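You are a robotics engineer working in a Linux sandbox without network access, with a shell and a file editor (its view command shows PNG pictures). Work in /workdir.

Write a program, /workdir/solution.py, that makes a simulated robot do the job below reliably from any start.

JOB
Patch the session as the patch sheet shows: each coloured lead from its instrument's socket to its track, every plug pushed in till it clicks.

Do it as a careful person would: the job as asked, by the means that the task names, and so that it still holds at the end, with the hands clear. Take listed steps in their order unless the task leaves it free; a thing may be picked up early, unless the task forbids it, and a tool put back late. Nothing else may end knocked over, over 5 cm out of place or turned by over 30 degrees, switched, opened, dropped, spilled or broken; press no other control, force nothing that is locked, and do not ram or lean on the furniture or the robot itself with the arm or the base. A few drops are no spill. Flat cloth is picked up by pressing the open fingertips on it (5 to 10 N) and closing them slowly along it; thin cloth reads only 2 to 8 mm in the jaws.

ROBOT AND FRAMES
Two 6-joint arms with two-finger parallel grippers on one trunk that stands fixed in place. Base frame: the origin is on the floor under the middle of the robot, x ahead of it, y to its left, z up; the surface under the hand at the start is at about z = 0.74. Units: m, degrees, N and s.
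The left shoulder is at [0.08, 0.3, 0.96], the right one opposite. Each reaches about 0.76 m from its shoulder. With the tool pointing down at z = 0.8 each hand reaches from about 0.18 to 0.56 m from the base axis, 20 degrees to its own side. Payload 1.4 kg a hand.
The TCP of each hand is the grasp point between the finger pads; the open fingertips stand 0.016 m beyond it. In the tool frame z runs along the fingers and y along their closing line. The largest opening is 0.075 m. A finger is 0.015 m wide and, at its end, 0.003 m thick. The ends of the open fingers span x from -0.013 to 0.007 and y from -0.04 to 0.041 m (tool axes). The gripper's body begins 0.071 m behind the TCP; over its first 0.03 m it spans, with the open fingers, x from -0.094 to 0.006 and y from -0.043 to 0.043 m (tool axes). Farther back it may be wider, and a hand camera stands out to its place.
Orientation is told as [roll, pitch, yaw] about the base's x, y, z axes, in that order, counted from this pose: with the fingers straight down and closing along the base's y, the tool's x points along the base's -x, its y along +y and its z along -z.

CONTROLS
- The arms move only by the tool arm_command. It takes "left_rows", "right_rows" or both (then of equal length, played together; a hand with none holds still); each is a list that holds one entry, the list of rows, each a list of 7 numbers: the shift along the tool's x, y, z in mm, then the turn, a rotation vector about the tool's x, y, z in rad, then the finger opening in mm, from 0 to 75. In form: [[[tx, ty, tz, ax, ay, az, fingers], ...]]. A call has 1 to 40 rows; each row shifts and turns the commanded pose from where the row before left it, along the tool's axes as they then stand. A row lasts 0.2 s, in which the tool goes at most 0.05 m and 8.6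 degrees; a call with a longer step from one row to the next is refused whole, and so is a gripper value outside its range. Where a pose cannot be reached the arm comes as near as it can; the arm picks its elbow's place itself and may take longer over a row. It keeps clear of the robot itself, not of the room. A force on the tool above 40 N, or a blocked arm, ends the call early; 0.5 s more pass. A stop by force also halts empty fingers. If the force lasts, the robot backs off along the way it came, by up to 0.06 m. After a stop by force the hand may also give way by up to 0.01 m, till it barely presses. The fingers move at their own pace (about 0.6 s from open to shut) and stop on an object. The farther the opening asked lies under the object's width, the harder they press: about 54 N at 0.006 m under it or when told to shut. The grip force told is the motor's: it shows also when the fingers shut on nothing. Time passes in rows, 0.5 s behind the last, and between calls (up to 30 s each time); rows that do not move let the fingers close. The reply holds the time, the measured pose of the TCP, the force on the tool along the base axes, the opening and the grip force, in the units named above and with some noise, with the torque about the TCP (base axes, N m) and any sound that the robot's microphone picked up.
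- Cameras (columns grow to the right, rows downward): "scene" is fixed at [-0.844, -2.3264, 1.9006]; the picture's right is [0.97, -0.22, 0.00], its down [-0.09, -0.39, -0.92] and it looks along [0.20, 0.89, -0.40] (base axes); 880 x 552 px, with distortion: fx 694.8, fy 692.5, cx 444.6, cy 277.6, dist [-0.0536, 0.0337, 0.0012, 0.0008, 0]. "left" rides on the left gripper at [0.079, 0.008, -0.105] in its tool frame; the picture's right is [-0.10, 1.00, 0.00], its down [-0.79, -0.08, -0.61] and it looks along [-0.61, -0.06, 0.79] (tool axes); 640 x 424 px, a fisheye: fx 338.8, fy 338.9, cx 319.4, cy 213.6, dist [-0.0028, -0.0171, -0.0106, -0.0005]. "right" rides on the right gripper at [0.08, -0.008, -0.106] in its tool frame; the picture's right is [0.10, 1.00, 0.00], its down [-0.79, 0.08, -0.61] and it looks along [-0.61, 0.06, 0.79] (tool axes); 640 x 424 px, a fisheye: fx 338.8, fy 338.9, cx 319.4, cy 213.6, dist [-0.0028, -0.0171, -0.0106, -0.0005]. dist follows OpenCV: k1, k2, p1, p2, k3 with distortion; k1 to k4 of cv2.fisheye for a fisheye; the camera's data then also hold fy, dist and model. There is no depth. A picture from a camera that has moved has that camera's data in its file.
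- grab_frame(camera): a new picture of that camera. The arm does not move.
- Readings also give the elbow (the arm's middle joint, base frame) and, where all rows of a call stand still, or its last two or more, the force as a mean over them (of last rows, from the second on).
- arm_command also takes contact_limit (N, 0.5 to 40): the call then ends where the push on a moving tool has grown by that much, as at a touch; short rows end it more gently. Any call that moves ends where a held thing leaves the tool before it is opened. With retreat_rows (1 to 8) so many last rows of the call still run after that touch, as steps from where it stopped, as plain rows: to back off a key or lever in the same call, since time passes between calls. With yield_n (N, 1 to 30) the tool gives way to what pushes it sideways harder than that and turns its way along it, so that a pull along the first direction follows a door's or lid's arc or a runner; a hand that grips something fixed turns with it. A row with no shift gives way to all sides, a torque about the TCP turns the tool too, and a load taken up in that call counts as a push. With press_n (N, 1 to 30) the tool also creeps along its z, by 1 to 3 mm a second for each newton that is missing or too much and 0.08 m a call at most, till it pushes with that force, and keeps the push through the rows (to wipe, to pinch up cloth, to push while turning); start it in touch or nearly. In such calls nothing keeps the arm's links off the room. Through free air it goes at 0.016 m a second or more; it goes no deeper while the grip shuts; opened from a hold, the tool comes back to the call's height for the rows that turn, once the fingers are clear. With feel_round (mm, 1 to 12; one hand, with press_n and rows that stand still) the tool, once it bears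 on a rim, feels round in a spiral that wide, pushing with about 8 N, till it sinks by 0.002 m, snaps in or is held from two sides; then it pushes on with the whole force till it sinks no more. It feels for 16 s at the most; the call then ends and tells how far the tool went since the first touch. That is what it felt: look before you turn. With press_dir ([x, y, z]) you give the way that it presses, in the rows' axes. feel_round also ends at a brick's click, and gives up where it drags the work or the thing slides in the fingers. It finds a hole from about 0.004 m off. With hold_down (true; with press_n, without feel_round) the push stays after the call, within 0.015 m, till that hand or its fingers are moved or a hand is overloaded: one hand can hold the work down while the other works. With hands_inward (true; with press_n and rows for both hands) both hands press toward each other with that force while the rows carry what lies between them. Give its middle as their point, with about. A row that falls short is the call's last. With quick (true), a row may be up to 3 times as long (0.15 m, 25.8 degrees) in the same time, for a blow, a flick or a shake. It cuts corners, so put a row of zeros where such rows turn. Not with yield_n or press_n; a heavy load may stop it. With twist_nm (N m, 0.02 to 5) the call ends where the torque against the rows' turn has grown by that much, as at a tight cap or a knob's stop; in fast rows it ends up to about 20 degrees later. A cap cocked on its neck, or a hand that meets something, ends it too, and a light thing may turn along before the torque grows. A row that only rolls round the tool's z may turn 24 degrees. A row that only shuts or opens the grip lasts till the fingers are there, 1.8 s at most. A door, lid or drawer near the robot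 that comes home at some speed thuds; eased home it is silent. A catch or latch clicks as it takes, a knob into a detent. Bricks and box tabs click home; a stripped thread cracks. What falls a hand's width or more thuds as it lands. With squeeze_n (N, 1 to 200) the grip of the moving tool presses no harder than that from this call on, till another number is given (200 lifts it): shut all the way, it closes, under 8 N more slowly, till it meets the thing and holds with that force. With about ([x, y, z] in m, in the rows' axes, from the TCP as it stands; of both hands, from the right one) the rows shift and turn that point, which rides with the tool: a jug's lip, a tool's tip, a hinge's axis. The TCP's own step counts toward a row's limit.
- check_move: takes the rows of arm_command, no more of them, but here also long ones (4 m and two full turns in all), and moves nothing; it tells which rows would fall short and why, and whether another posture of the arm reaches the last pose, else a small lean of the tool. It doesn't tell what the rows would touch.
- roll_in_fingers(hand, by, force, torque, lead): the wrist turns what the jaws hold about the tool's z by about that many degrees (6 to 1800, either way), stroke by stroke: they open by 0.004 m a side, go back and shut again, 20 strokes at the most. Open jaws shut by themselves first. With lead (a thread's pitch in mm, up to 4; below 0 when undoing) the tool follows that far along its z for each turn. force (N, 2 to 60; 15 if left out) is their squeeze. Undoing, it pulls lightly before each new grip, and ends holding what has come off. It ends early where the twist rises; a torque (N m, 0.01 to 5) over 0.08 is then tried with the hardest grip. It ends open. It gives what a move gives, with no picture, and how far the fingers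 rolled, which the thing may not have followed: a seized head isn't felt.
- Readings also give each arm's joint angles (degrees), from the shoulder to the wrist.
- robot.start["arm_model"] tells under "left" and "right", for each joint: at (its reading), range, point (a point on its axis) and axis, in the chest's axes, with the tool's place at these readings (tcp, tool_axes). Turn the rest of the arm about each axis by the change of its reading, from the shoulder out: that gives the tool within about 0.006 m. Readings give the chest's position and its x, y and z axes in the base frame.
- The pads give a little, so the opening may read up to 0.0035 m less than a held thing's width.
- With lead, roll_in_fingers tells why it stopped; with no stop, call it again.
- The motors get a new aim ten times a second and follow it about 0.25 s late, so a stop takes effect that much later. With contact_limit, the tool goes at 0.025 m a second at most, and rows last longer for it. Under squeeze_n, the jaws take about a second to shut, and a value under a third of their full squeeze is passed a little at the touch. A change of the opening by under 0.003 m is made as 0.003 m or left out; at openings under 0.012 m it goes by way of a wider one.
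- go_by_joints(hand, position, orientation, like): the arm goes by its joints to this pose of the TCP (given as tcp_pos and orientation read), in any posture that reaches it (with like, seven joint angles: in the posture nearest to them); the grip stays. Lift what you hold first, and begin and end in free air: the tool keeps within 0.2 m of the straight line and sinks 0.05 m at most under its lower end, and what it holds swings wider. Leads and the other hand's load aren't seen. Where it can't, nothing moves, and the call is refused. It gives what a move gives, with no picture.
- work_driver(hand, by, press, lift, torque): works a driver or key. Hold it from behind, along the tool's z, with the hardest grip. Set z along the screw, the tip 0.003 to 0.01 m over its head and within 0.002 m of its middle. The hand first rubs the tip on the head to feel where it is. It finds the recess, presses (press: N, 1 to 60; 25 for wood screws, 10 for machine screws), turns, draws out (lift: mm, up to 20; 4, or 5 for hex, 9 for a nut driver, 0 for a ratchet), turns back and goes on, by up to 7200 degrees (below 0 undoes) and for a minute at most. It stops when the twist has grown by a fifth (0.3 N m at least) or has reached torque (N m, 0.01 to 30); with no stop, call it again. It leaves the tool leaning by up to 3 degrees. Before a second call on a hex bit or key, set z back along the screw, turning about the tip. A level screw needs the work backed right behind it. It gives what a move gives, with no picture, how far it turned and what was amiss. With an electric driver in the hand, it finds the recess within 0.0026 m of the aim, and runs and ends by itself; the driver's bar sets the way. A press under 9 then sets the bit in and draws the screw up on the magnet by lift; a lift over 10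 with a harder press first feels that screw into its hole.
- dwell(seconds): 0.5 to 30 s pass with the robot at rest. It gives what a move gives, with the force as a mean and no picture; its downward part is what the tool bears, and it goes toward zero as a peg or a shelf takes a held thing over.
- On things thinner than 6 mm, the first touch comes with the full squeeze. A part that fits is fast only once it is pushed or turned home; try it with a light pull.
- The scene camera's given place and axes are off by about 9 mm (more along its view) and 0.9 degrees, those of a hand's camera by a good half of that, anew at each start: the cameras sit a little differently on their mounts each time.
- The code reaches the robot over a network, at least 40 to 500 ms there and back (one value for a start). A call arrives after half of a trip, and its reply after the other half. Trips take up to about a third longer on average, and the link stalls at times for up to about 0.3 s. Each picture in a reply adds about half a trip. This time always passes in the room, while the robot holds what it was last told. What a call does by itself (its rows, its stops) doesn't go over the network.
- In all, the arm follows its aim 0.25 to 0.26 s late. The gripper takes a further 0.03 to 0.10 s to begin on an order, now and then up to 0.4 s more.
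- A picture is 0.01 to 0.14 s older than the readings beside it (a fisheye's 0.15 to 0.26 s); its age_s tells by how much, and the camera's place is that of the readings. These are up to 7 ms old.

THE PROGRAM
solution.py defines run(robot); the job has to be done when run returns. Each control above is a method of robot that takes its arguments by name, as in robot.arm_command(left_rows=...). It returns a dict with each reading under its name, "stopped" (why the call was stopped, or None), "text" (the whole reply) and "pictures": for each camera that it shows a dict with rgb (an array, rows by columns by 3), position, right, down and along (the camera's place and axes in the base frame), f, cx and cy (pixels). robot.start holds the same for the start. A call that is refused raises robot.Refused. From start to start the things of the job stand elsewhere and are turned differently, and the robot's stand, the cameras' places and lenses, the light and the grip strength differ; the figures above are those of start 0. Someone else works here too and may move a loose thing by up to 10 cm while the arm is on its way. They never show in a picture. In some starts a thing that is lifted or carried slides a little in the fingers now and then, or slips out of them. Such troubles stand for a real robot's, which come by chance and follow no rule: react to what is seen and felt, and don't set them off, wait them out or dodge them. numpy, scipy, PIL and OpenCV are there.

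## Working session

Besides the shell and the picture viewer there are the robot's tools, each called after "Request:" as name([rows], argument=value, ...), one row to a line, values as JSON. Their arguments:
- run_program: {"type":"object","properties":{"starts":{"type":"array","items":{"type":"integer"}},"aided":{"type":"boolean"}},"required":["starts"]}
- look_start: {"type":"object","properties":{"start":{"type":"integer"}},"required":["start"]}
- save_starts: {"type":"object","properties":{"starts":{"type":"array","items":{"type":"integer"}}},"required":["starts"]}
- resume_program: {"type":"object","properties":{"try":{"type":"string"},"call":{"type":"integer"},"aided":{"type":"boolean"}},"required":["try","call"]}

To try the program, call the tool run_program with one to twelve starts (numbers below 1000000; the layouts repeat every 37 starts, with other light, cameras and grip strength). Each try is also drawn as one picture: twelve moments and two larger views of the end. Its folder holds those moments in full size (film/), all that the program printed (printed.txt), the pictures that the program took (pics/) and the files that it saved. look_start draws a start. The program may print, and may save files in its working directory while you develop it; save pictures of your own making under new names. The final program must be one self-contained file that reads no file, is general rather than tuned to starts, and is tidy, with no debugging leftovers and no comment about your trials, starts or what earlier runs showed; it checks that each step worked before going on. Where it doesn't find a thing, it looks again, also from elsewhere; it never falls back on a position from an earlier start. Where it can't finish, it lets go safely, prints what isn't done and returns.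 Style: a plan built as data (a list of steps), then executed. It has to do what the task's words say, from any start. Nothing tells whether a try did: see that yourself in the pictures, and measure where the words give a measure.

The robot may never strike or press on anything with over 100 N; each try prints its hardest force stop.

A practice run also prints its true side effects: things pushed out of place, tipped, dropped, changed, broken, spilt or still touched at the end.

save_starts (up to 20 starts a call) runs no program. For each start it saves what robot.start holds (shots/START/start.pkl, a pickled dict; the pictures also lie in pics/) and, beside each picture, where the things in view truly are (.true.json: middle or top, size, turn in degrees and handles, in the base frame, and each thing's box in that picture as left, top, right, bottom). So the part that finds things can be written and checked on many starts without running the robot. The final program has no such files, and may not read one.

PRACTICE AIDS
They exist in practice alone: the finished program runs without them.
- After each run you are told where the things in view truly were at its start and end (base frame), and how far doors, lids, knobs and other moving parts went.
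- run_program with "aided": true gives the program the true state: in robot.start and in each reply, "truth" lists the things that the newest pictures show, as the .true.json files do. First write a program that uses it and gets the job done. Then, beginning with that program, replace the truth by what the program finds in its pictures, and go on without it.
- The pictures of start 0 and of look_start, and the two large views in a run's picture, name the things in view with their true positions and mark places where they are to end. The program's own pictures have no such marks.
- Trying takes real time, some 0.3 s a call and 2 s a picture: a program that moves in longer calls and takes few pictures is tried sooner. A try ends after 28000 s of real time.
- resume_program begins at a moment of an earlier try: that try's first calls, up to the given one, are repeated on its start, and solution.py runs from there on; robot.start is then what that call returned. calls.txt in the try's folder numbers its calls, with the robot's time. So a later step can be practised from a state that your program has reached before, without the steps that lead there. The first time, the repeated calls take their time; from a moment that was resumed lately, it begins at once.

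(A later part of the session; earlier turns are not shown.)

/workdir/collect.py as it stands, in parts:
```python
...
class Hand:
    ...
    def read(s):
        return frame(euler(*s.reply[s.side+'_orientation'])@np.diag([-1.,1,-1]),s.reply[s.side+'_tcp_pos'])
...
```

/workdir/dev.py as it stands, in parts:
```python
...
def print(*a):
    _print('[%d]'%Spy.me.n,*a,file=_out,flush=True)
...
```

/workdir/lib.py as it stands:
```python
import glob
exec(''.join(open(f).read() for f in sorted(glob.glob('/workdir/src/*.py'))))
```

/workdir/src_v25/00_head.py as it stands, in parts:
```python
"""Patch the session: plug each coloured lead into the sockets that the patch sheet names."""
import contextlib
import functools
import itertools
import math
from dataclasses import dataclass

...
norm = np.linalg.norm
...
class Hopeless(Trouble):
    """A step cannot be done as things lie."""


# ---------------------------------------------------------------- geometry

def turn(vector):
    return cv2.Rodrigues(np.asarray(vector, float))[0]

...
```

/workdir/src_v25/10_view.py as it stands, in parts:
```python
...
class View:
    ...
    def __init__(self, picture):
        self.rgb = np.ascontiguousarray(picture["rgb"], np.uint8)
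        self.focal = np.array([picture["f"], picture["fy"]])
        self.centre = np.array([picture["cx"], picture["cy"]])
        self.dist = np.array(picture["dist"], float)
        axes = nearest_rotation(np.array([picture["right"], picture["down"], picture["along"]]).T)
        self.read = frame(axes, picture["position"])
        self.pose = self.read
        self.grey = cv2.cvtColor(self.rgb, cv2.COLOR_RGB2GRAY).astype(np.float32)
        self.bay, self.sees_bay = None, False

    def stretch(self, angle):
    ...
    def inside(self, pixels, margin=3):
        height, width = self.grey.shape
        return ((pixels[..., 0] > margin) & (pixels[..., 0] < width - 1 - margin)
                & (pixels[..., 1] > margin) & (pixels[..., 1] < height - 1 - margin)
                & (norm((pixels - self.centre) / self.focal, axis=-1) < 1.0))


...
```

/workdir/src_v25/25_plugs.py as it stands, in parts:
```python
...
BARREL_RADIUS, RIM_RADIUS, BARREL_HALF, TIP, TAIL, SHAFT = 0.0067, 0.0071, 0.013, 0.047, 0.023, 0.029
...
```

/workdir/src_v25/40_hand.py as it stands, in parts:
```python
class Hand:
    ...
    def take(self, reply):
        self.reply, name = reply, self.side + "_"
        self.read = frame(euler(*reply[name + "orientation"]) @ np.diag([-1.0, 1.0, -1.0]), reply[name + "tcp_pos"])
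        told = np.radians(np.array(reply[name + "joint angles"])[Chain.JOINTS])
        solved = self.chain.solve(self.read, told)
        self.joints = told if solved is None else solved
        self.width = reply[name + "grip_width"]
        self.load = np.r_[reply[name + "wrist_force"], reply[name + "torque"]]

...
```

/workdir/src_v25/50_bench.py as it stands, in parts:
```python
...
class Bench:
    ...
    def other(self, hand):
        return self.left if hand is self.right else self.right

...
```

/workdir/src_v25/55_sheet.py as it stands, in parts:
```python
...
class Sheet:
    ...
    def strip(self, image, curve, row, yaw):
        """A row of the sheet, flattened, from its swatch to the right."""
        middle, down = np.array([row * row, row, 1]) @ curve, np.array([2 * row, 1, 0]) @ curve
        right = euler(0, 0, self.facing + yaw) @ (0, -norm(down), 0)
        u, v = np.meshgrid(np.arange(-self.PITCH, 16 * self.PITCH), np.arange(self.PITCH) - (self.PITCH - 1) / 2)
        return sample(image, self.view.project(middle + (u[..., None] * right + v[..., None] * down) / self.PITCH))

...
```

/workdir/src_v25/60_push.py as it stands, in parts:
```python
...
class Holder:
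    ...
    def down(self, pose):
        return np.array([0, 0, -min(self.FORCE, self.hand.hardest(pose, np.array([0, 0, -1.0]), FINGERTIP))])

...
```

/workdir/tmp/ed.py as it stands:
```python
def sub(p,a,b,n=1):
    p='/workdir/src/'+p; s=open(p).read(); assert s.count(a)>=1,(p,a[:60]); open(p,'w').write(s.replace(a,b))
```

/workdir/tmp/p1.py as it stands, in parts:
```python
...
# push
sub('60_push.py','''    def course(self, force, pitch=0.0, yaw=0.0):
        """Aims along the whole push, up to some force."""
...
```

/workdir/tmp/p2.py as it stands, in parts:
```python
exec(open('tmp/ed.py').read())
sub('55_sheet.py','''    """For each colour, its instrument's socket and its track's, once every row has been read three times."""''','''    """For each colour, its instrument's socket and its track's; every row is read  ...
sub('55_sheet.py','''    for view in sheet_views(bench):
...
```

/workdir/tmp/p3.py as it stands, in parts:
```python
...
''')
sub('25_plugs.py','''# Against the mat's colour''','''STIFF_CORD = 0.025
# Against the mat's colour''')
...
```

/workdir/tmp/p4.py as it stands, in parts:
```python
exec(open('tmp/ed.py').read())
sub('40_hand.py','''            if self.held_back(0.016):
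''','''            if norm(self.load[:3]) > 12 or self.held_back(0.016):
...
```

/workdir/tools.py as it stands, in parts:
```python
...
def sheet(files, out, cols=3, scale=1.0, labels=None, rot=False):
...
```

```bash
cd /workdir; cat tmp/ed.py; cat src/*.py | grep -v '# dbg$' | awk 'length>120 {print FILENAME": "length": "$0}'; python3 -c "import pyflakes" 2>&1; python3 -c "import pycodestyle" 2>&1; python3 -c "import numpy; print(numpy.__version__, numpy.linalg.LinAlgError.__mro__)"; grep -n "suppress(Trouble)\|except Trouble" src/*.py
```

```text
def sub(p,a,b,n=1):
    p='/workdir/src/'+p; s=open(p).read(); assert s.count(a)>=1,(p,a[:60]); open(p,'w').write(s.replace(a,b))
-: 121:     return [plug for k, plug in enumerate(plugs) if all(norm(plug[:3, 3] - other[:3, 3]) > 0.014 for other in plugs[:k])]
-: 121:               "left": [(-0.12, 0.20, 0.19, 25, -30, 0), (-0.09, 0.15, 0.13, 35, -25, 0), (-0.08, 0.15, 0.09, 36, 0, -10),
-: 121:     return max(cv2.matchTemplate(cv2.resize(cut, size), label[2:-2, 2:-2], cv2.TM_CCOEFF_NORMED).max() for size in sizes)
-: 121:         vivid = (np.ptp(ratio, axis=2) > 0.24) & (np.ptp(paper, axis=2) < 0.35 * paper.max(2)) & self.view.inside(pixels)
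-: 126:         good = (height > 5) & (height < 26) & (width > 0.8 * height) & (width < 2.6 * height) & (area > 0.65 * width * height)
-: 122:         """Asks the robot whether the arms stay apart while this hand comes, holds and goes, and the plug is rocked in."""
-: 124:             moves = [(-back, share * aside * np.sign(goal - y), min(BARREL_RADIUS - z, 0) + 0.002) for share in (0, 0.5, 1)]
-: 123:                 plugs, (0, 0.014, 0.028, 0.042), (False, True), (20, 35, 45, 5), (False, True), (bench.right, bench.left)):
Traceback (most recent call last):
  File "<string>", line 1, in <module>
    import pyflakes
ModuleNotFoundError: No module named 'pyflakes'
Traceback (most recent call last):
  File "<string>", line 1, in <module>
    import pycodestyle
ModuleNotFoundError: No module named 'pycodestyle'
2.3.5 (<class 'numpy.linalg.LinAlgError'>, <class 'ValueError'>, <class 'Exception'>, <class 'BaseException'>, <class 'object'>)
src/50_bench.py:150:            with contextlib.suppress(Trouble):
src/70_patcher.py:51:        except Trouble as trouble:
src/70_patcher.py:69:            except Trouble as trouble:
src/70_patcher.py:82:            with contextlib.suppress(Trouble):
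src/70_patcher.py:370:            with contextlib.suppress(Trouble):
src/70_patcher.py:376:            with contextlib.suppress(Trouble):
src/70_patcher.py:382:            with contextlib.suppress(Trouble):
src/70_patcher.py:414:        except Trouble as trouble:
src/70_patcher.py:422:        with contextlib.suppress(Trouble):
src/80_plan.py:37:            with contextlib.suppress(Trouble):
src/80_plan.py:51:        except Trouble as trouble:
```

```bash
cd /workdir; cp -r src src_v25b 2>/dev/null; cat > tmp/e26.py <<'EOF'
exec(open('/workdir/tmp/ed.py').read())
import glob,re
sub('00_head.py','''    """A step cannot be done as things lie."""

''','''    """A step cannot be done as things lie."""


# A picture that makes no sense may also end in a numerical error; that, too, calls for a new attempt.
SETBACKS = (Trouble, ValueError, IndexError, cv2.error)

''')
for f in ('50_bench.py','70_patcher.py','80_plan.py'):
    s=open('/workdir/src/'+f).read()
    s=s.replace('suppress(Trouble)','suppress(*SETBACKS)').replace('except Trouble as','except SETBACKS as')
    open('/workdir/src/'+f,'w').write(s)
sub('00_head.py','''"""Patch the session: plug each coloured lead into the sockets that the patch sheet names."""''',
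'''"""Patch the session: plug each coloured lead into the sockets that the patch sheet names.

The hand cameras find the bay, whose panel also serves to measure the arms' errors, and read the sheet. The plan is
a list of steps, one for each plug. In a step one hand fetches the plug and rocks it in till it clicks, while the
other holds the bay down. At the end every socket is looked at, and what is not home is done again.
"""''')
sub('10_view.py','''        self.bay, self.sees_bay = None, False
''','''        self.side = self.joints = self.tool = self.mat = None  # of the hand that took it
        self.bay, self.sees_bay = None, False
        self.surveyed = self.trust = None
''')
sub('25_plugs.py','''    return [plug for k, plug in enumerate(plugs) if all(norm(plug[:3, 3] - other[:3, 3]) > 0.014 for other in plugs[:k])]''',
'''    return [plug for k, plug in enumerate(plugs)
            if all(norm(plug[:3, 3] - other[:3, 3]) > 0.014 for other in plugs[:k])]''')
sub('50_bench.py','''              "left": [(-0.12, 0.20, 0.19, 25, -30, 0), (-0.09, 0.15, 0.13, 35, -25, 0), (-0.08, 0.15, 0.09, 36, 0, -10),
                       (-0.10, 0.18, 0.12, 20, -50, 0), (-0.08, 0.23, 0.10, 35, -45, 15),
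                       (-0.10, 0.10, 0.10, 30, -20, -20), (-0.08, 0.14, 0.11, 48, -35, 0),
                       (-0.13, 0.17, 0.13, 5, -15, 0)]}''','''              "left": [(-0.12, 0.20, 0.19, 25, -30, 0), (-0.09, 0.15, 0.13, 35, -25, 0),
                       (-0.08, 0.15, 0.09, 36, 0, -10), (-0.10, 0.18, 0.12, 20, -50, 0),
                       (-0.08, 0.23, 0.10, 35, -45, 15), (-0.10, 0.10, 0.10, 30, -20, -20),
                       (-0.08, 0.14, 0.11, 48, -35, 0), (-0.13, 0.17, 0.13, 5, -15, 0)]}''')
sub('55_sheet.py','''    return max(cv2.matchTemplate(cv2.resize(cut, size), label[2:-2, 2:-2], cv2.TM_CCOEFF_NORMED).max() for size in sizes)''',
'''    return max(cv2.matchTemplate(cv2.resize(cut, size), label[2:-2, 2:-2], cv2.TM_CCOEFF_NORMED).max()
               for size in sizes)''')
sub('55_sheet.py','''        vivid = (np.ptp(ratio, axis=2) > 0.24) & (np.ptp(paper, axis=2) < 0.35 * paper.max(2)) & self.view.inside(pixels)
        vivid = cv2.morphologyEx(np.uint8(vivid), cv2.MORPH_OPEN, np.ones((4, 4), np.uint8))''',
'''        vivid = (np.ptp(ratio, axis=2) > 0.24) & (np.ptp(paper, axis=2) < 0.35 * paper.max(2))
        vivid = cv2.morphologyEx(np.uint8(vivid & self.view.inside(pixels)), cv2.MORPH_OPEN, np.ones((4, 4), np.uint8))''')
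sub('55_sheet.py','''        good = (height > 5) & (height < 26) & (width > 0.8 * height) & (width < 2.6 * height) & (area > 0.65 * width * height)
''','''        good = (height > 5) & (height < 26) & (width > 0.8 * height) & (width < 2.6 * height)
        good &= area > 0.65 * width * height
''')
sub('60_push.py','''"""Asks the robot whether the arms stay apart while this hand comes, holds and goes, and the plug is rocked in."""''',
'''"""Asks the robot whether the arms stay apart while this hand comes, holds and goes, and the other pushes."""''')
sub('70_patcher.py','''            moves = [(-back, share * aside * np.sign(goal - y), min(BARREL_RADIUS - z, 0) + 0.002) for share in (0, 0.5, 1)]
''','''            up = min(BARREL_RADIUS - z, 0) + 0.002
            moves = [(-back, share * aside * np.sign(goal - y), up) for share in (0, 0.5, 1)]
''')
sub('70_patcher.py','''                plugs, (0, 0.014, 0.028, 0.042), (False, True), (20, 35, 45, 5), (False, True), (bench.right, bench.left)):''',
'''                plugs, (0, 0.014, 0.028, 0.042), (False, True), (20, 35, 45, 5), (False, True),
                (bench.right, bench.left)):''')
EOF
python3 tmp/e26.py
cat > final.py <<'EOF'
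import glob,re,ast,sys
parts=[]
for f in sorted(glob.glob('/workdir/src/*.py')):
    s=''.join(l for l in open(f) if not l.rstrip().endswith('# dbg'))
    parts.append(s.strip('\n'))
s='\n\n\n'.join(parts)+'\n'
s=re.sub(r'\n{4,}','\n\n\n',s)
open('/workdir/solution.py','w').write(s)
tree=ast.parse(s)
names=[n.id for n in ast.walk(tree) if isinstance(n,ast.Name) and isinstance(n.ctx,ast.Load)]
attrs=[n.attr for n in ast.walk(tree) if isinstance(n,ast.Attribute) and isinstance(n.ctx,ast.Load)]
for n in ast.walk(tree):
    if isinstance(n,(ast.FunctionDef,ast.ClassDef)) and n.name not in names+attrs and not n.name.startswith('__'): print('unused def',n.name)
    if isinstance(n,ast.Attribute) and isinstance(n.ctx,ast.Store) and n.attr not in attrs: print('unused attr',n.attr,n.lineno)
    if isinstance(n,ast.FunctionDef):
        loads={m.id for m in ast.walk(n) if isinstance(m,ast.Name) and isinstance(m.ctx,ast.Load)}
        for m in ast.walk(n):
            if isinstance(m,ast.Name) and isinstance(m.ctx,ast.Store) and m.id not in loads and m.id!='_': print('unused local',n.name,m.id)
        for a in n.args.args:
            if a.arg not in loads and a.arg!='self': print('unused arg',n.name,a.arg)
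for n in tree.body:
    for b in ([n] if not isinstance(n,ast.ClassDef) else n.body):
        if isinstance(b,ast.Assign):
            for m in ast.walk(b):
                if isinstance(m,ast.Name) and isinstance(m.ctx,ast.Store) and m.id not in names+attrs: print('unused const',m.id)
    if isinstance(n,(ast.Import,ast.ImportFrom)):
        for a in n.names:
            if (a.asname or a.name) not in names: print('unused import',a.name)
import builtins
defined={n.name for n in ast.walk(tree) if isinstance(n,(ast.FunctionDef,ast.ClassDef))}|{n.id for n in ast.walk(tree) if isinstance(n,ast.Name) and isinstance(n.ctx,ast.Store)}|{a.arg for n in ast.walk(tree) if isinstance(n,ast.arguments) for a in n.args+n.kwonlyargs+[x for x in (n.vararg,n.kwarg) if x]}|{(a.asname or a.name) for n in ast.walk(tree) if isinstance(n,(ast.Import,ast.ImportFrom)) for a in n.names}|{n.name for n in ast.walk(tree) if isinstance(n,ast.ExceptHandler) and n.name}|set(dir(builtins))
print('undefined',set(names)-defined)
print('long',[k+1 for k,l in enumerate(s.split('\n')) if len(l)>120], 'lines', s.count('\n'))
EOF
python3 final.py; grep -n "print(\|open(\|dbg\|debug\|truth" solution.py; python3 -c "import solution"; grep -n "^\s*#" solution.py
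```

```text
unused attr reply 628
undefined set()
long [] lines 2009
981:        """Finds the bay and learns from it how far each arm's readings are from the truth."""
1555:            print("Giving up:", trouble)
1573:                print(f"{step}: {trouble}")
2001:            print("No plan:", trouble)
2007:        print("Not done:", step)
2009:        print("Done: every plug is home.")
20:# The bay's frame: origin on the mat under the middle of the front panel, x into the bay, z up.
37:# A picture that makes no sense may also end in a numerical error; that, too, calls for a new attempt.
41:# ---------------------------------------------------------------- geometry
111:# ---------------------------------------------------------------- pictures
183:# ---------------------------------------------------------------- the bay's front panel
329:# ---------------------------------------------------------------- plugs
330:# A plug's pose has its origin in the middle of the barrel and its x toward the tip.
334:# Against the mat's colour: the lowest and highest hue, and the usual strength.
375:    # Each point: along the axis, sideways, over; then its outward direction: sideways, lengthwise.
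488:# ---------------------------------------------------------------- the arms
548:# ---------------------------------------------------------------- room for the hand
550:# Balls (x, y, z, radius) in the tool's frame that take in the hand, its camera and the wrist.
636:    # What the readings truly mean
740:    # Moving
914:# ---------------------------------------------------------------- getting to know the workplace
919:    # Tool poses: x, y, z, lean and yaw in the base frame to look for the bay; with roll, in its frame, to survey it.
978:    # The bay
1068:    # The leads
1171:# ---------------------------------------------------------------- reading the patch sheet
1345:# ---------------------------------------------------------------- pushing a plug home
1506:# ---------------------------------------------------------------- patching
1593:    # Choosing
1671:    # Getting a plug to its socket
1884:    # Pushing it home
1952:# ---------------------------------------------------------------- the plan
```

```bash
cd /workdir; python3 - <<'EOF'
exec(open('/workdir/tmp/ed.py').read())
sub('40_hand.py','''        self.reply, name = reply, self.side + "_"
''','''        name = self.side + "_"
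        self.reply = reply  # dbg
''')
EOF
python3 final.py; cp -r src src_v26; cp solution.py solution_v26.py; diff <(cat src_v25/*.py | grep -v '# dbg$' | grep -v '^$') <(grep -v '^$' solution.py) | grep '^[<>]' | wc -l; sed -n 1,42p solution.py; tail -30 solution.py; python3 -c "
for l,k in zip((15,17,19,21,23,24,25,27,28,30,31,32),range(300,2000,111)): print(l+37*k,end=', ')"
```

```text
undefined set()
long [] lines 2009
63
"""Patch the session: plug each coloured lead into the sockets that the patch sheet names.

The hand cameras find the bay, whose panel also serves to measure the arms' errors, and read the sheet. The plan is
a list of steps, one for each plug. In a step one hand fetches the plug and rocks it in till it clicks, while the
other holds the bay down. At the end every socket is looked at, and what is not home is done again.
"""
import contextlib
import functools
import itertools
import math
from dataclasses import dataclass

import cv2
import numpy as np
from scipy.optimize import least_squares, linear_sum_assignment

inv = np.linalg.inv
norm = np.linalg.norm

# The bay's frame: origin on the mat under the middle of the front panel, x into the bay, z up.
UPPER = np.array([[0, 0.1875 - 0.05 * i, 0.0747] for i in range(8)])
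LOWER = np.array([[0, 0.1625 - 0.05 * i, 0.0330] for i in range(8)])
SOCKETS = np.vstack([UPPER, LOWER])
LABEL_OFFSET = 0.0178
BAY_HALF_WIDTH, BAY_HEIGHT, BAY_DEPTH = 0.218, 0.102, 0.08
MAT_HEIGHT = 0.748


class Trouble(Exception):
    """A step did not work out."""


class Hopeless(Trouble):
    """A step cannot be done as things lie."""


# A picture that makes no sense may also end in a numerical error; that, too, calls for a new attempt.
SETBACKS = (Trouble, ValueError, IndexError, cv2.error)


# ---------------------------------------------------------------- geometry

    bench.study()
    sheet = read_sheet(bench)
    bench.overview()
    lying = {}
    for colour in sheet:
        if len(bench.loose[colour]) < 2:
            with contextlib.suppress(*SETBACKS):
                bench.find(colour)
        places = [bench.along(plug) for plug in bench.loose[colour]] or [math.inf]
        lying[colour] = (min(places), max(places))
    return order_steps(sheet, lying)


def run(robot):
    bench = Bench(robot)
    patcher = Patcher(bench)
    undone = ["the whole patch"]
    for _ in range(2):
        try:
            plan = make_plan(bench)
        except SETBACKS as trouble:
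            print("No plan:", trouble)
        else:
            undone = patcher.carry_out(plan)
            break
    patcher.let_go()
    for step in undone:
        print("Not done:", step)
    if not undone:
        print("Done: every plug is home.")
11115, 15224, 19333, 23442, 27551, 31659, 35767, 39876, 43984, 48093, 52201, 56309, 
```

Request:
run_program(starts=[11115,15224,19333,23442,27551,31659,35767,39876,43984,48093,52201,56309], aided=false)

```text
start 11115: the program ran to its end; ended at 1665 s after 618 calls; force stops 0; side effects: none; picture: runs/028_start11115/film.png
truly, at the start (base frame, m): red jack lead middle [0.395, 0.163, 0.751]; red jack plug middle [0.498, 0.18, 0.755], turned -93.0 degrees; red jack plug middle [0.496, 0.136, 0.755], turned -93.0 degrees; orange jack lead middle [0.398, -0.445, 0.751]; orange jack plug middle [0.5, -0.423, 0.755], turned -90.0 degrees; orange jack plug middle [0.5, -0.467, 0.755], turned -90.0 degrees; yellow jack lead middle [0.338, 0.01, 0.751]; yellow jack plug middle [0.44, 0.032, 0.755], turned -90.0 degrees; yellow jack plug middle [0.44, -0.012, 0.755], turned -90.0 degrees; green jack lead middle [0.338, -0.23, 0.751]; green jack plug middle [0.44, -0.208, 0.755], turned -90.0 degrees; green jack plug middle [0.44, -0.252, 0.755], turned -90.0 degrees; blue jack lead middle [0.399, 0.255, 0.751]; blue jack plug middle [0.502, 0.272, 0.755], turned -93.0 degrees; blue jack plug middle [0.5, 0.228, 0.755], turned -93.0 degrees; purple jack lead middle [0.398, -0.54, 0.751]
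truly, at the end (base frame, m): red jack lead middle [0.404, -0.007, 0.79]; red jack plug middle [0.504, 0.026, 0.824], turned -90.0 degrees; red jack plug middle [0.503, -0.049, 0.782], turned -90.0 degrees; orange jack lead middle [0.404, -0.01, 0.795]; orange jack plug middle [0.502, -0.023, 0.824], turned -91.0 degrees; orange jack plug middle [0.503, 0.001, 0.782], turned -90.0 degrees; yellow jack lead middle [0.404, -0.111, 0.794]; yellow jack plug middle [0.502, -0.123, 0.824], turned -91.0 degrees; yellow jack plug middle [0.502, -0.099, 0.782], turned -90.0 degrees; green jack lead middle [0.402, -0.21, 0.793]; green jack plug middle [0.503, -0.174, 0.824], turned -90.0 degrees; green jack plug middle [0.502, -0.249, 0.782], turned -90.0 degrees; blue jack lead middle [0.409, -0.189, 0.793]; blue jack plug middle [0.502, -0.223, 0.824], turned -91.0 degrees; blue jack plug middle [0.503, -0.149, 0.782], turned -90.0 degrees; purple jack lead middle [0.408, -0.303, 0.796]
Done: every plug is home.

start 15224: the program ran to its end; ended at 1761 s after 648 calls; force stops 0; side effects: none; picture: runs/028_start15224/film.png
truly, at the start (base frame, m): red jack lead middle [0.398, 0.096, 0.751]; red jack plug middle [0.5, 0.118, 0.755], turned -90.0 degrees; red jack plug middle [0.5, 0.074, 0.755], turned -90.0 degrees; orange jack lead middle [0.398, -0.495, 0.751]; orange jack plug middle [0.5, -0.473, 0.755], turned -90.0 degrees; orange jack plug middle [0.5, -0.517, 0.755], turned -90.0 degrees; yellow jack lead middle [0.338, -0.04, 0.751]; yellow jack plug middle [0.44, -0.018, 0.755], turned -90.0 degrees; yellow jack plug middle [0.44, -0.062, 0.755], turned -90.0 degrees; green jack lead middle [0.338, -0.28, 0.751]; green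 jack plug middle [0.44, -0.258, 0.755], turned -90.0 degrees; green jack plug middle [0.44, -0.302, 0.755], turned -90.0 degrees; blue jack lead middle [0.398, 0.188, 0.751]; blue jack plug middle [0.5, 0.21, 0.755], turned -90.0 degrees; blue jack plug middle [0.5, 0.166, 0.755], turned -90.0 degrees; purple jack lead middle [0.398, -0.59, 0.751]
truly, at the end (base frame, m): red jack lead middle [0.402, -0.057, 0.79]; red jack plug middle [0.501, -0.023, 0.824], turned -90.0 degrees; red jack plug middle [0.501, -0.098, 0.782], turned -90.0 degrees; orange jack lead middle [0.402, -0.06, 0.795]; orange jack plug middle [0.5, -0.073, 0.824], turned -91.0 degrees; orange jack plug middle [0.501, -0.048, 0.782], turned -90.0 degrees; yellow jack lead middle [0.402, -0.16, 0.794]; yellow jack plug middle [0.501, -0.173, 0.824], turned -91.0 degrees; yellow jack plug middle [0.5, -0.148, 0.782], turned -90.0 degrees; green jack lead middle [0.4, -0.26, 0.793]; green jack plug middle [0.501, -0.223, 0.824], turned -90.0 degrees; green jack plug middle [0.499, -0.298, 0.782], turned -90.0 degrees; blue jack lead middle [0.406, -0.238, 0.792]; blue jack plug middle [0.499, -0.273, 0.824], turned -91.0 degrees; blue jack plug middle [0.501, -0.198, 0.782], turned -90.0 degrees; purple jack lead middle [0.405, -0.351, 0.796]
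Done: every plug is home.

start 19333: the program ran to its end; ended at 1646 s after 644 calls; force stops 0; side effects: none; picture: runs/028_start19333/film.png
truly, at the start (base frame, m): red jack lead middle [0.367, 0.117, 0.751]; red jack plug middle [0.47, 0.135, 0.755], turned -92.0 degrees; red jack plug middle [0.468, 0.091, 0.755], turned -92.0 degrees; orange jack lead middle [0.398, -0.495, 0.751]; orange jack plug middle [0.5, -0.473, 0.755], turned -90.0 degrees; orange jack plug middle [0.5, -0.517, 0.755], turned -90.0 degrees; yellow jack lead middle [0.338, -0.04, 0.751]; yellow jack plug middle [0.44, -0.018, 0.755], turned -90.0 degrees; yellow jack plug middle [0.44, -0.062, 0.755], turned -90.0 degrees; green jack lead middle [0.338, -0.28, 0.751]; green jack plug middle [0.44, -0.258, 0.755], turned -90.0 degrees; green jack plug middle [0.44, -0.302, 0.755], turned -90.0 degrees; blue jack lead middle [0.37, 0.209, 0.751]; blue jack plug middle [0.473, 0.227, 0.755], turned -92.0 degrees; blue jack plug middle [0.471, 0.183, 0.755], turned -92.0 degrees; purple jack lead middle [0.398, -0.59, 0.751]
truly, at the end (base frame, m): red jack lead middle [0.403, -0.057, 0.79]; red jack plug middle [0.502, -0.023, 0.824], turned -90.0 degrees; red jack plug middle [0.502, -0.098, 0.782], turned -90.0 degrees; orange jack lead middle [0.403, -0.06, 0.796]; orange jack plug middle [0.502, -0.073, 0.824], turned -91.0 degrees; orange jack plug middle [0.502, -0.048, 0.782], turned -90.0 degrees; yellow jack lead middle [0.404, -0.161, 0.794]; yellow jack plug middle [0.502, -0.173, 0.824], turned -91.0 degrees; yellow jack plug middle [0.502, -0.148, 0.782], turned -90.0 degrees; green jack lead middle [0.401, -0.261, 0.794]; green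 jack plug middle [0.502, -0.223, 0.824], turned -90.0 degrees; green jack plug middle [0.501, -0.298, 0.782], turned -90.0 degrees; blue jack lead middle [0.408, -0.239, 0.794]; blue jack plug middle [0.501, -0.273, 0.824], turned -91.0 degrees; blue jack plug middle [0.5, -0.198, 0.782], turned -90.0 degrees; purple jack lead middle [0.408, -0.356, 0.795]
orange plug into instrument socket 2: the fingers did not close on the plug's barrel
Done: every plug is home.

start 23442: the program ran to its end; ended at 1547 s after 628 calls; force stops 0; side effects: none; picture: runs/028_start23442/film.png
truly, at the start (base frame, m): red jack lead middle [0.372, 0.116, 0.751]; red jack plug middle [0.474, 0.136, 0.755], turned -91.0 degrees; red jack plug middle [0.474, 0.092, 0.755], turned -91.0 degrees; orange jack lead middle [0.398, -0.496, 0.751]; orange jack plug middle [0.5, -0.473, 0.755], turned -90.0 degrees; orange jack plug middle [0.5, -0.517, 0.755], turned -90.0 degrees; yellow jack lead middle [0.338, -0.041, 0.751]; yellow jack plug middle [0.44, -0.018, 0.755], turned -90.0 degrees; yellow jack plug middle [0.44, -0.062, 0.755], turned -90.0 degrees; green jack lead middle [0.338, -0.28, 0.751]; green jack plug middle [0.44, -0.258, 0.755], turned -90.0 degrees; green jack plug middle [0.44, -0.302, 0.755], turned -90.0 degrees; blue jack lead middle [0.374, 0.208, 0.751]; blue jack plug middle [0.476, 0.228, 0.755], turned -91.0 degrees; blue jack plug middle [0.475, 0.184, 0.755], turned -91.0 degrees; purple jack lead middle [0.398, -0.591, 0.751]
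truly, at the end (base frame, m): red jack lead middle [0.402, -0.057, 0.791]; red jack plug middle [0.502, -0.023, 0.824], turned -90.0 degrees; red jack plug middle [0.501, -0.098, 0.782], turned -90.0 degrees; orange jack lead middle [0.403, -0.06, 0.795]; orange jack plug middle [0.501, -0.073, 0.824], turned -91.0 degrees; orange jack plug middle [0.501, -0.048, 0.782], turned -90.0 degrees; yellow jack lead middle [0.402, -0.161, 0.794]; yellow jack plug middle [0.5, -0.173, 0.824], turned -91.0 degrees; yellow jack plug middle [0.5, -0.148, 0.782], turned -90.0 degrees; green jack lead middle [0.401, -0.262, 0.793]; green jack plug middle [0.501, -0.223, 0.824], turned -90.0 degrees; green jack plug middle [0.501, -0.298, 0.782], turned -90.0 degrees; blue jack lead middle [0.407, -0.239, 0.793]; blue jack plug middle [0.5, -0.273, 0.824], turned -91.0 degrees; blue jack plug middle [0.5, -0.198, 0.782], turned -90.0 degrees; purple jack lead middle [0.406, -0.35, 0.797]
Done: every plug is home.

start 27551: the program ran to its end; ended at 1704 s after 670 calls; force stops 0; side effects: none; picture: runs/028_start27551/film.png
truly, at the start (base frame, m): red jack lead middle [0.387, 0.109, 0.751]; red jack plug middle [0.49, 0.124, 0.755], turned -94.0 degrees; red jack plug middle [0.487, 0.08, 0.755], turned -94.0 degrees; orange jack lead middle [0.398, -0.495, 0.751]; orange jack plug middle [0.5, -0.473, 0.755], turned -90.0 degrees; orange jack plug middle [0.5, -0.517, 0.755], turned -90.0 degrees; yellow jack lead middle [0.338, -0.04, 0.751]; yellow jack plug middle [0.44, -0.018, 0.755], turned -90.0 degrees; yellow jack plug middle [0.44, -0.062, 0.755], turned -90.0 degrees; green jack lead middle [0.338, -0.28, 0.751]; green jack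 plug middle [0.44, -0.258, 0.755], turned -90.0 degrees; green jack plug middle [0.44, -0.302, 0.755], turned -90.0 degrees; blue jack lead middle [0.394, 0.201, 0.751]; blue jack plug middle [0.497, 0.216, 0.755], turned -94.0 degrees; blue jack plug middle [0.494, 0.172, 0.755], turned -94.0 degrees; purple jack lead middle [0.398, -0.59, 0.751]
truly, at the end (base frame, m): red jack lead middle [0.405, -0.057, 0.789]; red jack plug middle [0.504, -0.023, 0.824], turned -90.0 degrees; red jack plug middle [0.504, -0.098, 0.782], turned -90.0 degrees; orange jack lead middle [0.405, -0.06, 0.795]; orange jack plug middle [0.504, -0.073, 0.824], turned -91.0 degrees; orange jack plug middle [0.504, -0.048, 0.782], turned -90.0 degrees; yellow jack lead middle [0.405, -0.161, 0.793]; yellow jack plug middle [0.502, -0.173, 0.824], turned -91.0 degrees; yellow jack plug middle [0.504, -0.148, 0.782], turned -90.0 degrees; green jack lead middle [0.404, -0.261, 0.793]; green jack plug middle [0.504, -0.223, 0.824], turned -90.0 degrees; green jack plug middle [0.503, -0.298, 0.782], turned -90.0 degrees; blue jack lead middle [0.41, -0.238, 0.794]; blue jack plug middle [0.503, -0.273, 0.824], turned -91.0 degrees; blue jack plug middle [0.503, -0.198, 0.782], turned -90.0 degrees; purple jack lead middle [0.408, -0.351, 0.797]
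Done: every plug is home.

start 31659: the program ran to its end; ended at 1764 s after 660 calls; force stops 0; side effects: none; picture: runs/028_start31659/film.png
truly, at the start (base frame, m): red jack lead middle [0.398, 0.096, 0.751]; red jack plug middle [0.5, 0.118, 0.755], turned -90.0 degrees; red jack plug middle [0.5, 0.074, 0.755], turned -90.0 degrees; orange jack lead middle [0.398, -0.495, 0.751]; orange jack plug middle [0.5, -0.473, 0.755], turned -90.0 degrees; orange jack plug middle [0.5, -0.517, 0.755], turned -90.0 degrees; yellow jack lead middle [0.338, -0.04, 0.751]; yellow jack plug middle [0.44, -0.018, 0.755], turned -90.0 degrees; yellow jack plug middle [0.44, -0.062, 0.755], turned -90.0 degrees; green jack lead middle [0.338, -0.28, 0.751]; green jack plug middle [0.44, -0.258, 0.755], turned -90.0 degrees; green jack plug middle [0.44, -0.302, 0.755], turned -90.0 degrees; blue jack lead middle [0.398, 0.188, 0.751]; blue jack plug middle [0.5, 0.21, 0.755], turned -90.0 degrees; blue jack plug middle [0.5, 0.166, 0.755], turned -90.0 degrees; purple jack lead middle [0.398, -0.59, 0.751]
truly, at the end (base frame, m): red jack lead middle [0.401, -0.057, 0.79]; red jack plug middle [0.501, -0.023, 0.824], turned -90.0 degrees; red jack plug middle [0.499, -0.098, 0.782], turned -90.0 degrees; orange jack lead middle [0.404, -0.053, 0.795]; orange jack plug middle [0.501, -0.073, 0.824], turned -91.0 degrees; orange jack plug middle [0.501, -0.048, 0.782], turned -90.0 degrees; yellow jack lead middle [0.402, -0.161, 0.794]; yellow jack plug middle [0.5, -0.173, 0.824], turned -90.0 degrees; yellow jack plug middle [0.5, -0.148, 0.782], turned -90.0 degrees; green jack lead middle [0.4, -0.261, 0.793]; green jack plug middle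 [0.5, -0.223, 0.824], turned -90.0 degrees; green jack plug middle [0.5, -0.298, 0.782], turned -90.0 degrees; blue jack lead middle [0.407, -0.238, 0.794]; blue jack plug middle [0.5, -0.273, 0.824], turned -91.0 degrees; blue jack plug middle [0.5, -0.198, 0.782], turned -90.0 degrees; purple jack lead middle [0.405, -0.35, 0.796]
Done: every plug is home.

start 35767: the program ran to its end; ended at 2260 s after 831 calls; force stops 0; side effects: none; picture: runs/028_start35767/film.png
truly, at the start (base frame, m): red jack lead middle [0.385, 0.122, 0.751]; red jack plug middle [0.487, 0.141, 0.755], turned -92.0 degrees; red jack plug middle [0.486, 0.097, 0.755], turned -92.0 degrees; orange jack lead middle [0.398, -0.496, 0.751]; orange jack plug middle [0.5, -0.473, 0.755], turned -90.0 degrees; orange jack plug middle [0.5, -0.517, 0.755], turned -90.0 degrees; yellow jack lead middle [0.338, -0.041, 0.751]; yellow jack plug middle [0.44, -0.018, 0.755], turned -90.0 degrees; yellow jack plug middle [0.44, -0.062, 0.755], turned -90.0 degrees; green jack lead middle [0.338, -0.28, 0.751]; green jack plug middle [0.44, -0.258, 0.755], turned -90.0 degrees; green jack plug middle [0.44, -0.302, 0.755], turned -90.0 degrees; blue jack lead middle [0.388, 0.215, 0.751]; blue jack plug middle [0.491, 0.233, 0.755], turned -92.0 degrees; blue jack plug middle [0.489, 0.189, 0.755], turned -92.0 degrees; purple jack lead middle [0.398, -0.591, 0.751]
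truly, at the end (base frame, m): red jack lead middle [0.515, -0.05, 0.784]; red jack plug middle [0.618, -0.026, 0.816], turned -96.0 degrees; red jack plug middle [0.609, -0.101, 0.776], turned -96.0 degrees; orange jack lead middle [0.516, -0.053, 0.788]; orange jack plug middle [0.612, -0.075, 0.817], turned -97.0 degrees; orange jack plug middle [0.615, -0.052, 0.775], turned -96.0 degrees; yellow jack lead middle [0.505, -0.153, 0.789]; yellow jack plug middle [0.601, -0.175, 0.819], turned -97.0 degrees; yellow jack plug middle [0.603, -0.151, 0.777], turned -96.0 degrees; green jack lead middle [0.493, -0.251, 0.79]; green jack plug middle [0.596, -0.225, 0.82], turned -96.0 degrees; green jack plug middle [0.588, -0.3, 0.78], turned -96.0 degrees; blue jack lead middle [0.502, -0.231, 0.79]; blue jack plug middle [0.591, -0.274, 0.821], turned -97.0 degrees; blue jack plug middle [0.599, -0.201, 0.778], turned -96.0 degrees; purple jack lead middle [0.488, -0.346, 0.795]
orange plug into track 1: the plug has slid in the fingers
white plug into track 7: the plug did not click
purple plug into track 8: the plug has slid in the fingers
purple plug into instrument socket 7: the plug has slid in the fingers
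Done: every plug is home.

start 39876: the program ran to its end; ended at 1578 s after 631 calls; force stops 0; side effects: none; picture: runs/028_start39876/film.png
truly, at the start (base frame, m): red jack lead middle [0.383, 0.101, 0.751]; red jack plug middle [0.485, 0.126, 0.755], turned -88.0 degrees; red jack plug middle [0.486, 0.082, 0.755], turned -88.0 degrees; orange jack lead middle [0.398, -0.495, 0.751]; orange jack plug middle [0.5, -0.473, 0.755], turned -90.0 degrees; orange jack plug middle [0.5, -0.517, 0.755], turned -90.0 degrees; yellow jack lead middle [0.338, -0.04, 0.751]; yellow jack plug middle [0.44, -0.018, 0.755], turned -90.0 degrees; yellow jack plug middle [0.44, -0.062, 0.755], turned -90.0 degrees; green jack lead middle [0.338, -0.28, 0.751]; green jack plug middle [0.44, -0.258, 0.755], turned -90.0 degrees; green jack plug middle [0.44, -0.302, 0.755], turned -90.0 degrees; blue jack lead middle [0.38, 0.193, 0.751]; blue jack plug middle [0.482, 0.218, 0.755], turned -88.0 degrees; blue jack plug middle [0.483, 0.174, 0.755], turned -88.0 degrees; purple jack lead middle [0.398, -0.59, 0.751]
truly, at the end (base frame, m): red jack lead middle [0.403, -0.057, 0.79]; red jack plug middle [0.502, -0.023, 0.824], turned -90.0 degrees; red jack plug middle [0.502, -0.098, 0.782], turned -90.0 degrees; orange jack lead middle [0.403, -0.06, 0.795]; orange jack plug middle [0.501, -0.073, 0.824], turned -91.0 degrees; orange jack plug middle [0.502, -0.048, 0.782], turned -90.0 degrees; yellow jack lead middle [0.403, -0.16, 0.794]; yellow jack plug middle [0.501, -0.173, 0.824], turned -91.0 degrees; yellow jack plug middle [0.502, -0.148, 0.782], turned -90.0 degrees; green jack lead middle [0.402, -0.261, 0.793]; green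 jack plug middle [0.502, -0.223, 0.824], turned -90.0 degrees; green jack plug middle [0.502, -0.298, 0.782], turned -90.0 degrees; blue jack lead middle [0.408, -0.238, 0.794]; blue jack plug middle [0.501, -0.273, 0.824], turned -91.0 degrees; blue jack plug middle [0.501, -0.198, 0.782], turned -90.0 degrees; purple jack lead middle [0.407, -0.35, 0.795]
Done: every plug is home.

start 43984: the program ran to its end; ended at 1757 s after 699 calls; force stops 0; side effects: none; picture: runs/028_start43984/film.png
truly, at the start (base frame, m): red jack lead middle [0.35, 0.139, 0.751]; red jack plug middle [0.454, 0.142, 0.755], turned -101.0 degrees; red jack plug middle [0.446, 0.099, 0.755], turned -101.0 degrees; orange jack lead middle [0.398, -0.496, 0.751]; orange jack plug middle [0.5, -0.473, 0.755], turned -90.0 degrees; orange jack plug middle [0.5, -0.517, 0.755], turned -90.0 degrees; yellow jack lead middle [0.338, -0.041, 0.751]; yellow jack plug middle [0.44, -0.018, 0.755], turned -90.0 degrees; yellow jack plug middle [0.44, -0.062, 0.755], turned -90.0 degrees; green jack lead middle [0.338, -0.28, 0.751]; green jack plug middle [0.44, -0.258, 0.755], turned -90.0 degrees; green jack plug middle [0.44, -0.302, 0.755], turned -90.0 degrees; blue jack lead middle [0.367, 0.23, 0.751]; blue jack plug middle [0.471, 0.232, 0.755], turned -101.0 degrees; blue jack plug middle [0.463, 0.189, 0.755], turned -101.0 degrees; purple jack lead middle [0.398, -0.591, 0.751]
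truly, at the end (base frame, m): red jack lead middle [0.404, -0.058, 0.791]; red jack plug middle [0.503, -0.023, 0.824], turned -90.0 degrees; red jack plug middle [0.503, -0.098, 0.782], turned -90.0 degrees; orange jack lead middle [0.405, -0.061, 0.795]; orange jack plug middle [0.503, -0.073, 0.824], turned -91.0 degrees; orange jack plug middle [0.502, -0.048, 0.782], turned -90.0 degrees; yellow jack lead middle [0.405, -0.161, 0.794]; yellow jack plug middle [0.502, -0.173, 0.824], turned -90.0 degrees; yellow jack plug middle [0.503, -0.148, 0.782], turned -90.0 degrees; green jack lead middle [0.403, -0.261, 0.792]; green jack plug middle [0.503, -0.223, 0.824], turned -90.0 degrees; green jack plug middle [0.502, -0.298, 0.782], turned -90.0 degrees; blue jack lead middle [0.409, -0.239, 0.794]; blue jack plug middle [0.502, -0.273, 0.824], turned -91.0 degrees; blue jack plug middle [0.503, -0.198, 0.782], turned -90.0 degrees; purple jack lead middle [0.409, -0.358, 0.794]
blue plug into instrument socket 6: the plug has slid in the fingers
orange plug into instrument socket 2: the fingers did not close on the plug's barrel
Done: every plug is home.

start 48093: the program ran to its end; ended at 1870 s after 666 calls; force stops 0; side effects: none; picture: runs/028_start48093/film.png
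truly, at the start (base frame, m): red jack lead middle [0.355, 0.136, 0.751]; red jack plug middle [0.459, 0.137, 0.755], turned -102.0 degrees; red jack plug middle [0.45, 0.094, 0.755], turned -101.0 degrees; orange jack lead middle [0.398, -0.496, 0.751]; orange jack plug middle [0.5, -0.473, 0.755], turned -90.0 degrees; orange jack plug middle [0.5, -0.517, 0.755], turned -90.0 degrees; yellow jack lead middle [0.338, -0.041, 0.751]; yellow jack plug middle [0.44, -0.018, 0.755], turned -90.0 degrees; yellow jack plug middle [0.44, -0.062, 0.755], turned -90.0 degrees; green jack lead middle [0.338, -0.28, 0.751]; green jack plug middle [0.44, -0.258, 0.755], turned -90.0 degrees; green jack plug middle [0.44, -0.302, 0.755], turned -90.0 degrees; blue jack lead middle [0.373, 0.226, 0.751]; blue jack plug middle [0.477, 0.227, 0.755], turned -102.0 degrees; blue jack plug middle [0.468, 0.184, 0.755], turned -101.0 degrees; purple jack lead middle [0.398, -0.591, 0.751]
truly, at the end (base frame, m): red jack lead middle [0.405, -0.057, 0.791]; red jack plug middle [0.505, -0.024, 0.824], turned -90.0 degrees; red jack plug middle [0.503, -0.098, 0.782], turned -91.0 degrees; orange jack lead middle [0.406, -0.06, 0.795]; orange jack plug middle [0.504, -0.073, 0.824], turned -91.0 degrees; orange jack plug middle [0.504, -0.049, 0.782], turned -90.0 degrees; yellow jack lead middle [0.406, -0.161, 0.794]; yellow jack plug middle [0.504, -0.173, 0.824], turned -91.0 degrees; yellow jack plug middle [0.504, -0.149, 0.782], turned -90.0 degrees; green jack lead middle [0.402, -0.261, 0.794]; green jack plug middle [0.502, -0.224, 0.824], turned -90.0 degrees; green jack plug middle [0.502, -0.298, 0.782], turned -90.0 degrees; blue jack lead middle [0.409, -0.238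, 0.793]; blue jack plug middle [0.503, -0.273, 0.824], turned -91.0 degrees; blue jack plug middle [0.503, -0.199, 0.782], turned -90.0 degrees; purple jack lead middle [0.41, -0.355, 0.794]
blue plug into track 4: the plug did not click
Done: every plug is home.

start 52201: the program ran to its end; ended at 1710 s after 682 calls; force stops 0; side effects: none; picture: runs/028_start52201/film.png
truly, at the start (base frame, m): red jack lead middle [0.39, 0.105, 0.751]; red jack plug middle [0.49, 0.134, 0.755], turned -86.0 degrees; red jack plug middle [0.494, 0.091, 0.755], turned -85.0 degrees; orange jack lead middle [0.398, -0.496, 0.751]; orange jack plug middle [0.5, -0.473, 0.755], turned -90.0 degrees; orange jack plug middle [0.5, -0.517, 0.755], turned -90.0 degrees; yellow jack lead middle [0.338, -0.041, 0.751]; yellow jack plug middle [0.44, -0.018, 0.755], turned -90.0 degrees; yellow jack plug middle [0.44, -0.062, 0.755], turned -90.0 degrees; green jack lead middle [0.338, -0.28, 0.751]; green jack plug middle [0.44, -0.258, 0.755], turned -90.0 degrees; green jack plug middle [0.44, -0.302, 0.755], turned -90.0 degrees; blue jack lead middle [0.383, 0.197, 0.751]; blue jack plug middle [0.483, 0.226, 0.755], turned -86.0 degrees; blue jack plug middle [0.486, 0.182, 0.755], turned -85.0 degrees; purple jack lead middle [0.398, -0.591, 0.751]
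truly, at the end (base frame, m): red jack lead middle [0.405, -0.058, 0.79]; red jack plug middle [0.504, -0.024, 0.824], turned -90.0 degrees; red jack plug middle [0.504, -0.099, 0.782], turned -90.0 degrees; orange jack lead middle [0.405, -0.061, 0.795]; orange jack plug middle [0.504, -0.074, 0.824], turned -91.0 degrees; orange jack plug middle [0.503, -0.049, 0.782], turned -90.0 degrees; yellow jack lead middle [0.406, -0.162, 0.793]; yellow jack plug middle [0.503, -0.174, 0.824], turned -91.0 degrees; yellow jack plug middle [0.504, -0.149, 0.782], turned -90.0 degrees; green jack lead middle [0.404, -0.262, 0.793]; green jack plug middle [0.504, -0.224, 0.824], turned -90.0 degrees; green jack plug middle [0.503, -0.299, 0.782], turned -90.0 degrees; blue jack lead middle [0.41, -0.24, 0.792]; blue jack plug middle [0.503, -0.274, 0.824], turned -91.0 degrees; blue jack plug middle [0.504, -0.199, 0.782], turned -90.0 degrees; purple jack lead middle [0.409, -0.351, 0.796]
blue plug into instrument socket 6: the fingers did not close on the plug's barrel
Done: every plug is home.

start 56309: the program ran to its end; ended at 1858 s after 693 calls; force stops 0; side effects: none; picture: runs/028_start56309/film.png
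truly, at the start (base frame, m): red jack lead middle [0.378, 0.129, 0.751]; red jack plug middle [0.482, 0.137, 0.755], turned -98.0 degrees; red jack plug middle [0.476, 0.093, 0.755], turned -98.0 degrees; orange jack lead middle [0.398, -0.496, 0.751]; orange jack plug middle [0.5, -0.473, 0.755], turned -90.0 degrees; orange jack plug middle [0.5, -0.517, 0.755], turned -90.0 degrees; yellow jack lead middle [0.338, -0.041, 0.751]; yellow jack plug middle [0.44, -0.018, 0.755], turned -90.0 degrees; yellow jack plug middle [0.44, -0.062, 0.755], turned -90.0 degrees; green jack lead middle [0.338, -0.28, 0.751]; green jack plug middle [0.44, -0.258, 0.755], turned -90.0 degrees; green jack plug middle [0.44, -0.302, 0.755], turned -90.0 degrees; blue jack lead middle [0.39, 0.221, 0.751]; blue jack plug middle [0.494, 0.228, 0.755], turned -98.0 degrees; blue jack plug middle [0.488, 0.185, 0.755], turned -98.0 degrees; purple jack lead middle [0.398, -0.591, 0.751]
truly, at the end (base frame, m): red jack lead middle [0.403, -0.057, 0.789]; red jack plug middle [0.502, -0.023, 0.824], turned -90.0 degrees; red jack plug middle [0.502, -0.098, 0.782], turned -90.0 degrees; orange jack lead middle [0.403, -0.059, 0.794]; orange jack plug middle [0.501, -0.073, 0.824], turned -91.0 degrees; orange jack plug middle [0.502, -0.048, 0.782], turned -90.0 degrees; yellow jack lead middle [0.402, -0.161, 0.794]; yellow jack plug middle [0.5, -0.173, 0.824], turned -91.0 degrees; yellow jack plug middle [0.501, -0.148, 0.782], turned -90.0 degrees; green jack lead middle [0.4, -0.262, 0.793]; green jack plug middle [0.5, -0.223, 0.824], turned -90.0 degrees; green jack plug middle [0.5, -0.298, 0.782], turned -90.0 degrees; blue jack lead middle [0.408, -0.239, 0.794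]; blue jack plug middle [0.501, -0.273, 0.824], turned -91.0 degrees; blue jack plug middle [0.501, -0.198, 0.782], turned -90.0 degrees; purple jack lead middle [0.406, -0.349, 0.799]
blue plug into track 4: the plug did not click
red plug into track 2: the plug has slid in the fingers
Done: every plug is home.
```

```bash
cd /workdir; ls runs/028_start35767 runs/028_start35767/film; ls runs/028_start35767/pics | wc -l; cat runs/028_start35767/printed.txt | cut -c1-300; sed -n 1,5p runs/028_start35767/calls.txt | cut -c1-250; cmp solution.py solution_v26.py
```

```text
runs/028_start35767:
calls.txt
film
film.png
pics
printed.txt
solution.py

runs/028_start35767/film:
00_0s.png
01_53s.png
02_125s.png
03_204s.png
04_329s.png
05_510s.png
06_790s.png
07_972s.png
08_1196s.png
09_1481s.png
10_1922s.png
11_2260s.png
272
orange plug into track 1: the plug has slid in the fingers
white plug into track 7: the plug did not click
purple plug into track 8: the plug has slid in the fingers
purple plug into instrument socket 7: the plug has slid in the fingers
Done: every plug is home.
1 3.3 s arm_command
2 8.5 s arm_command
3 8.8 s grab_frame
4 11.7 s arm_command
5 11.9 s grab_frame
```

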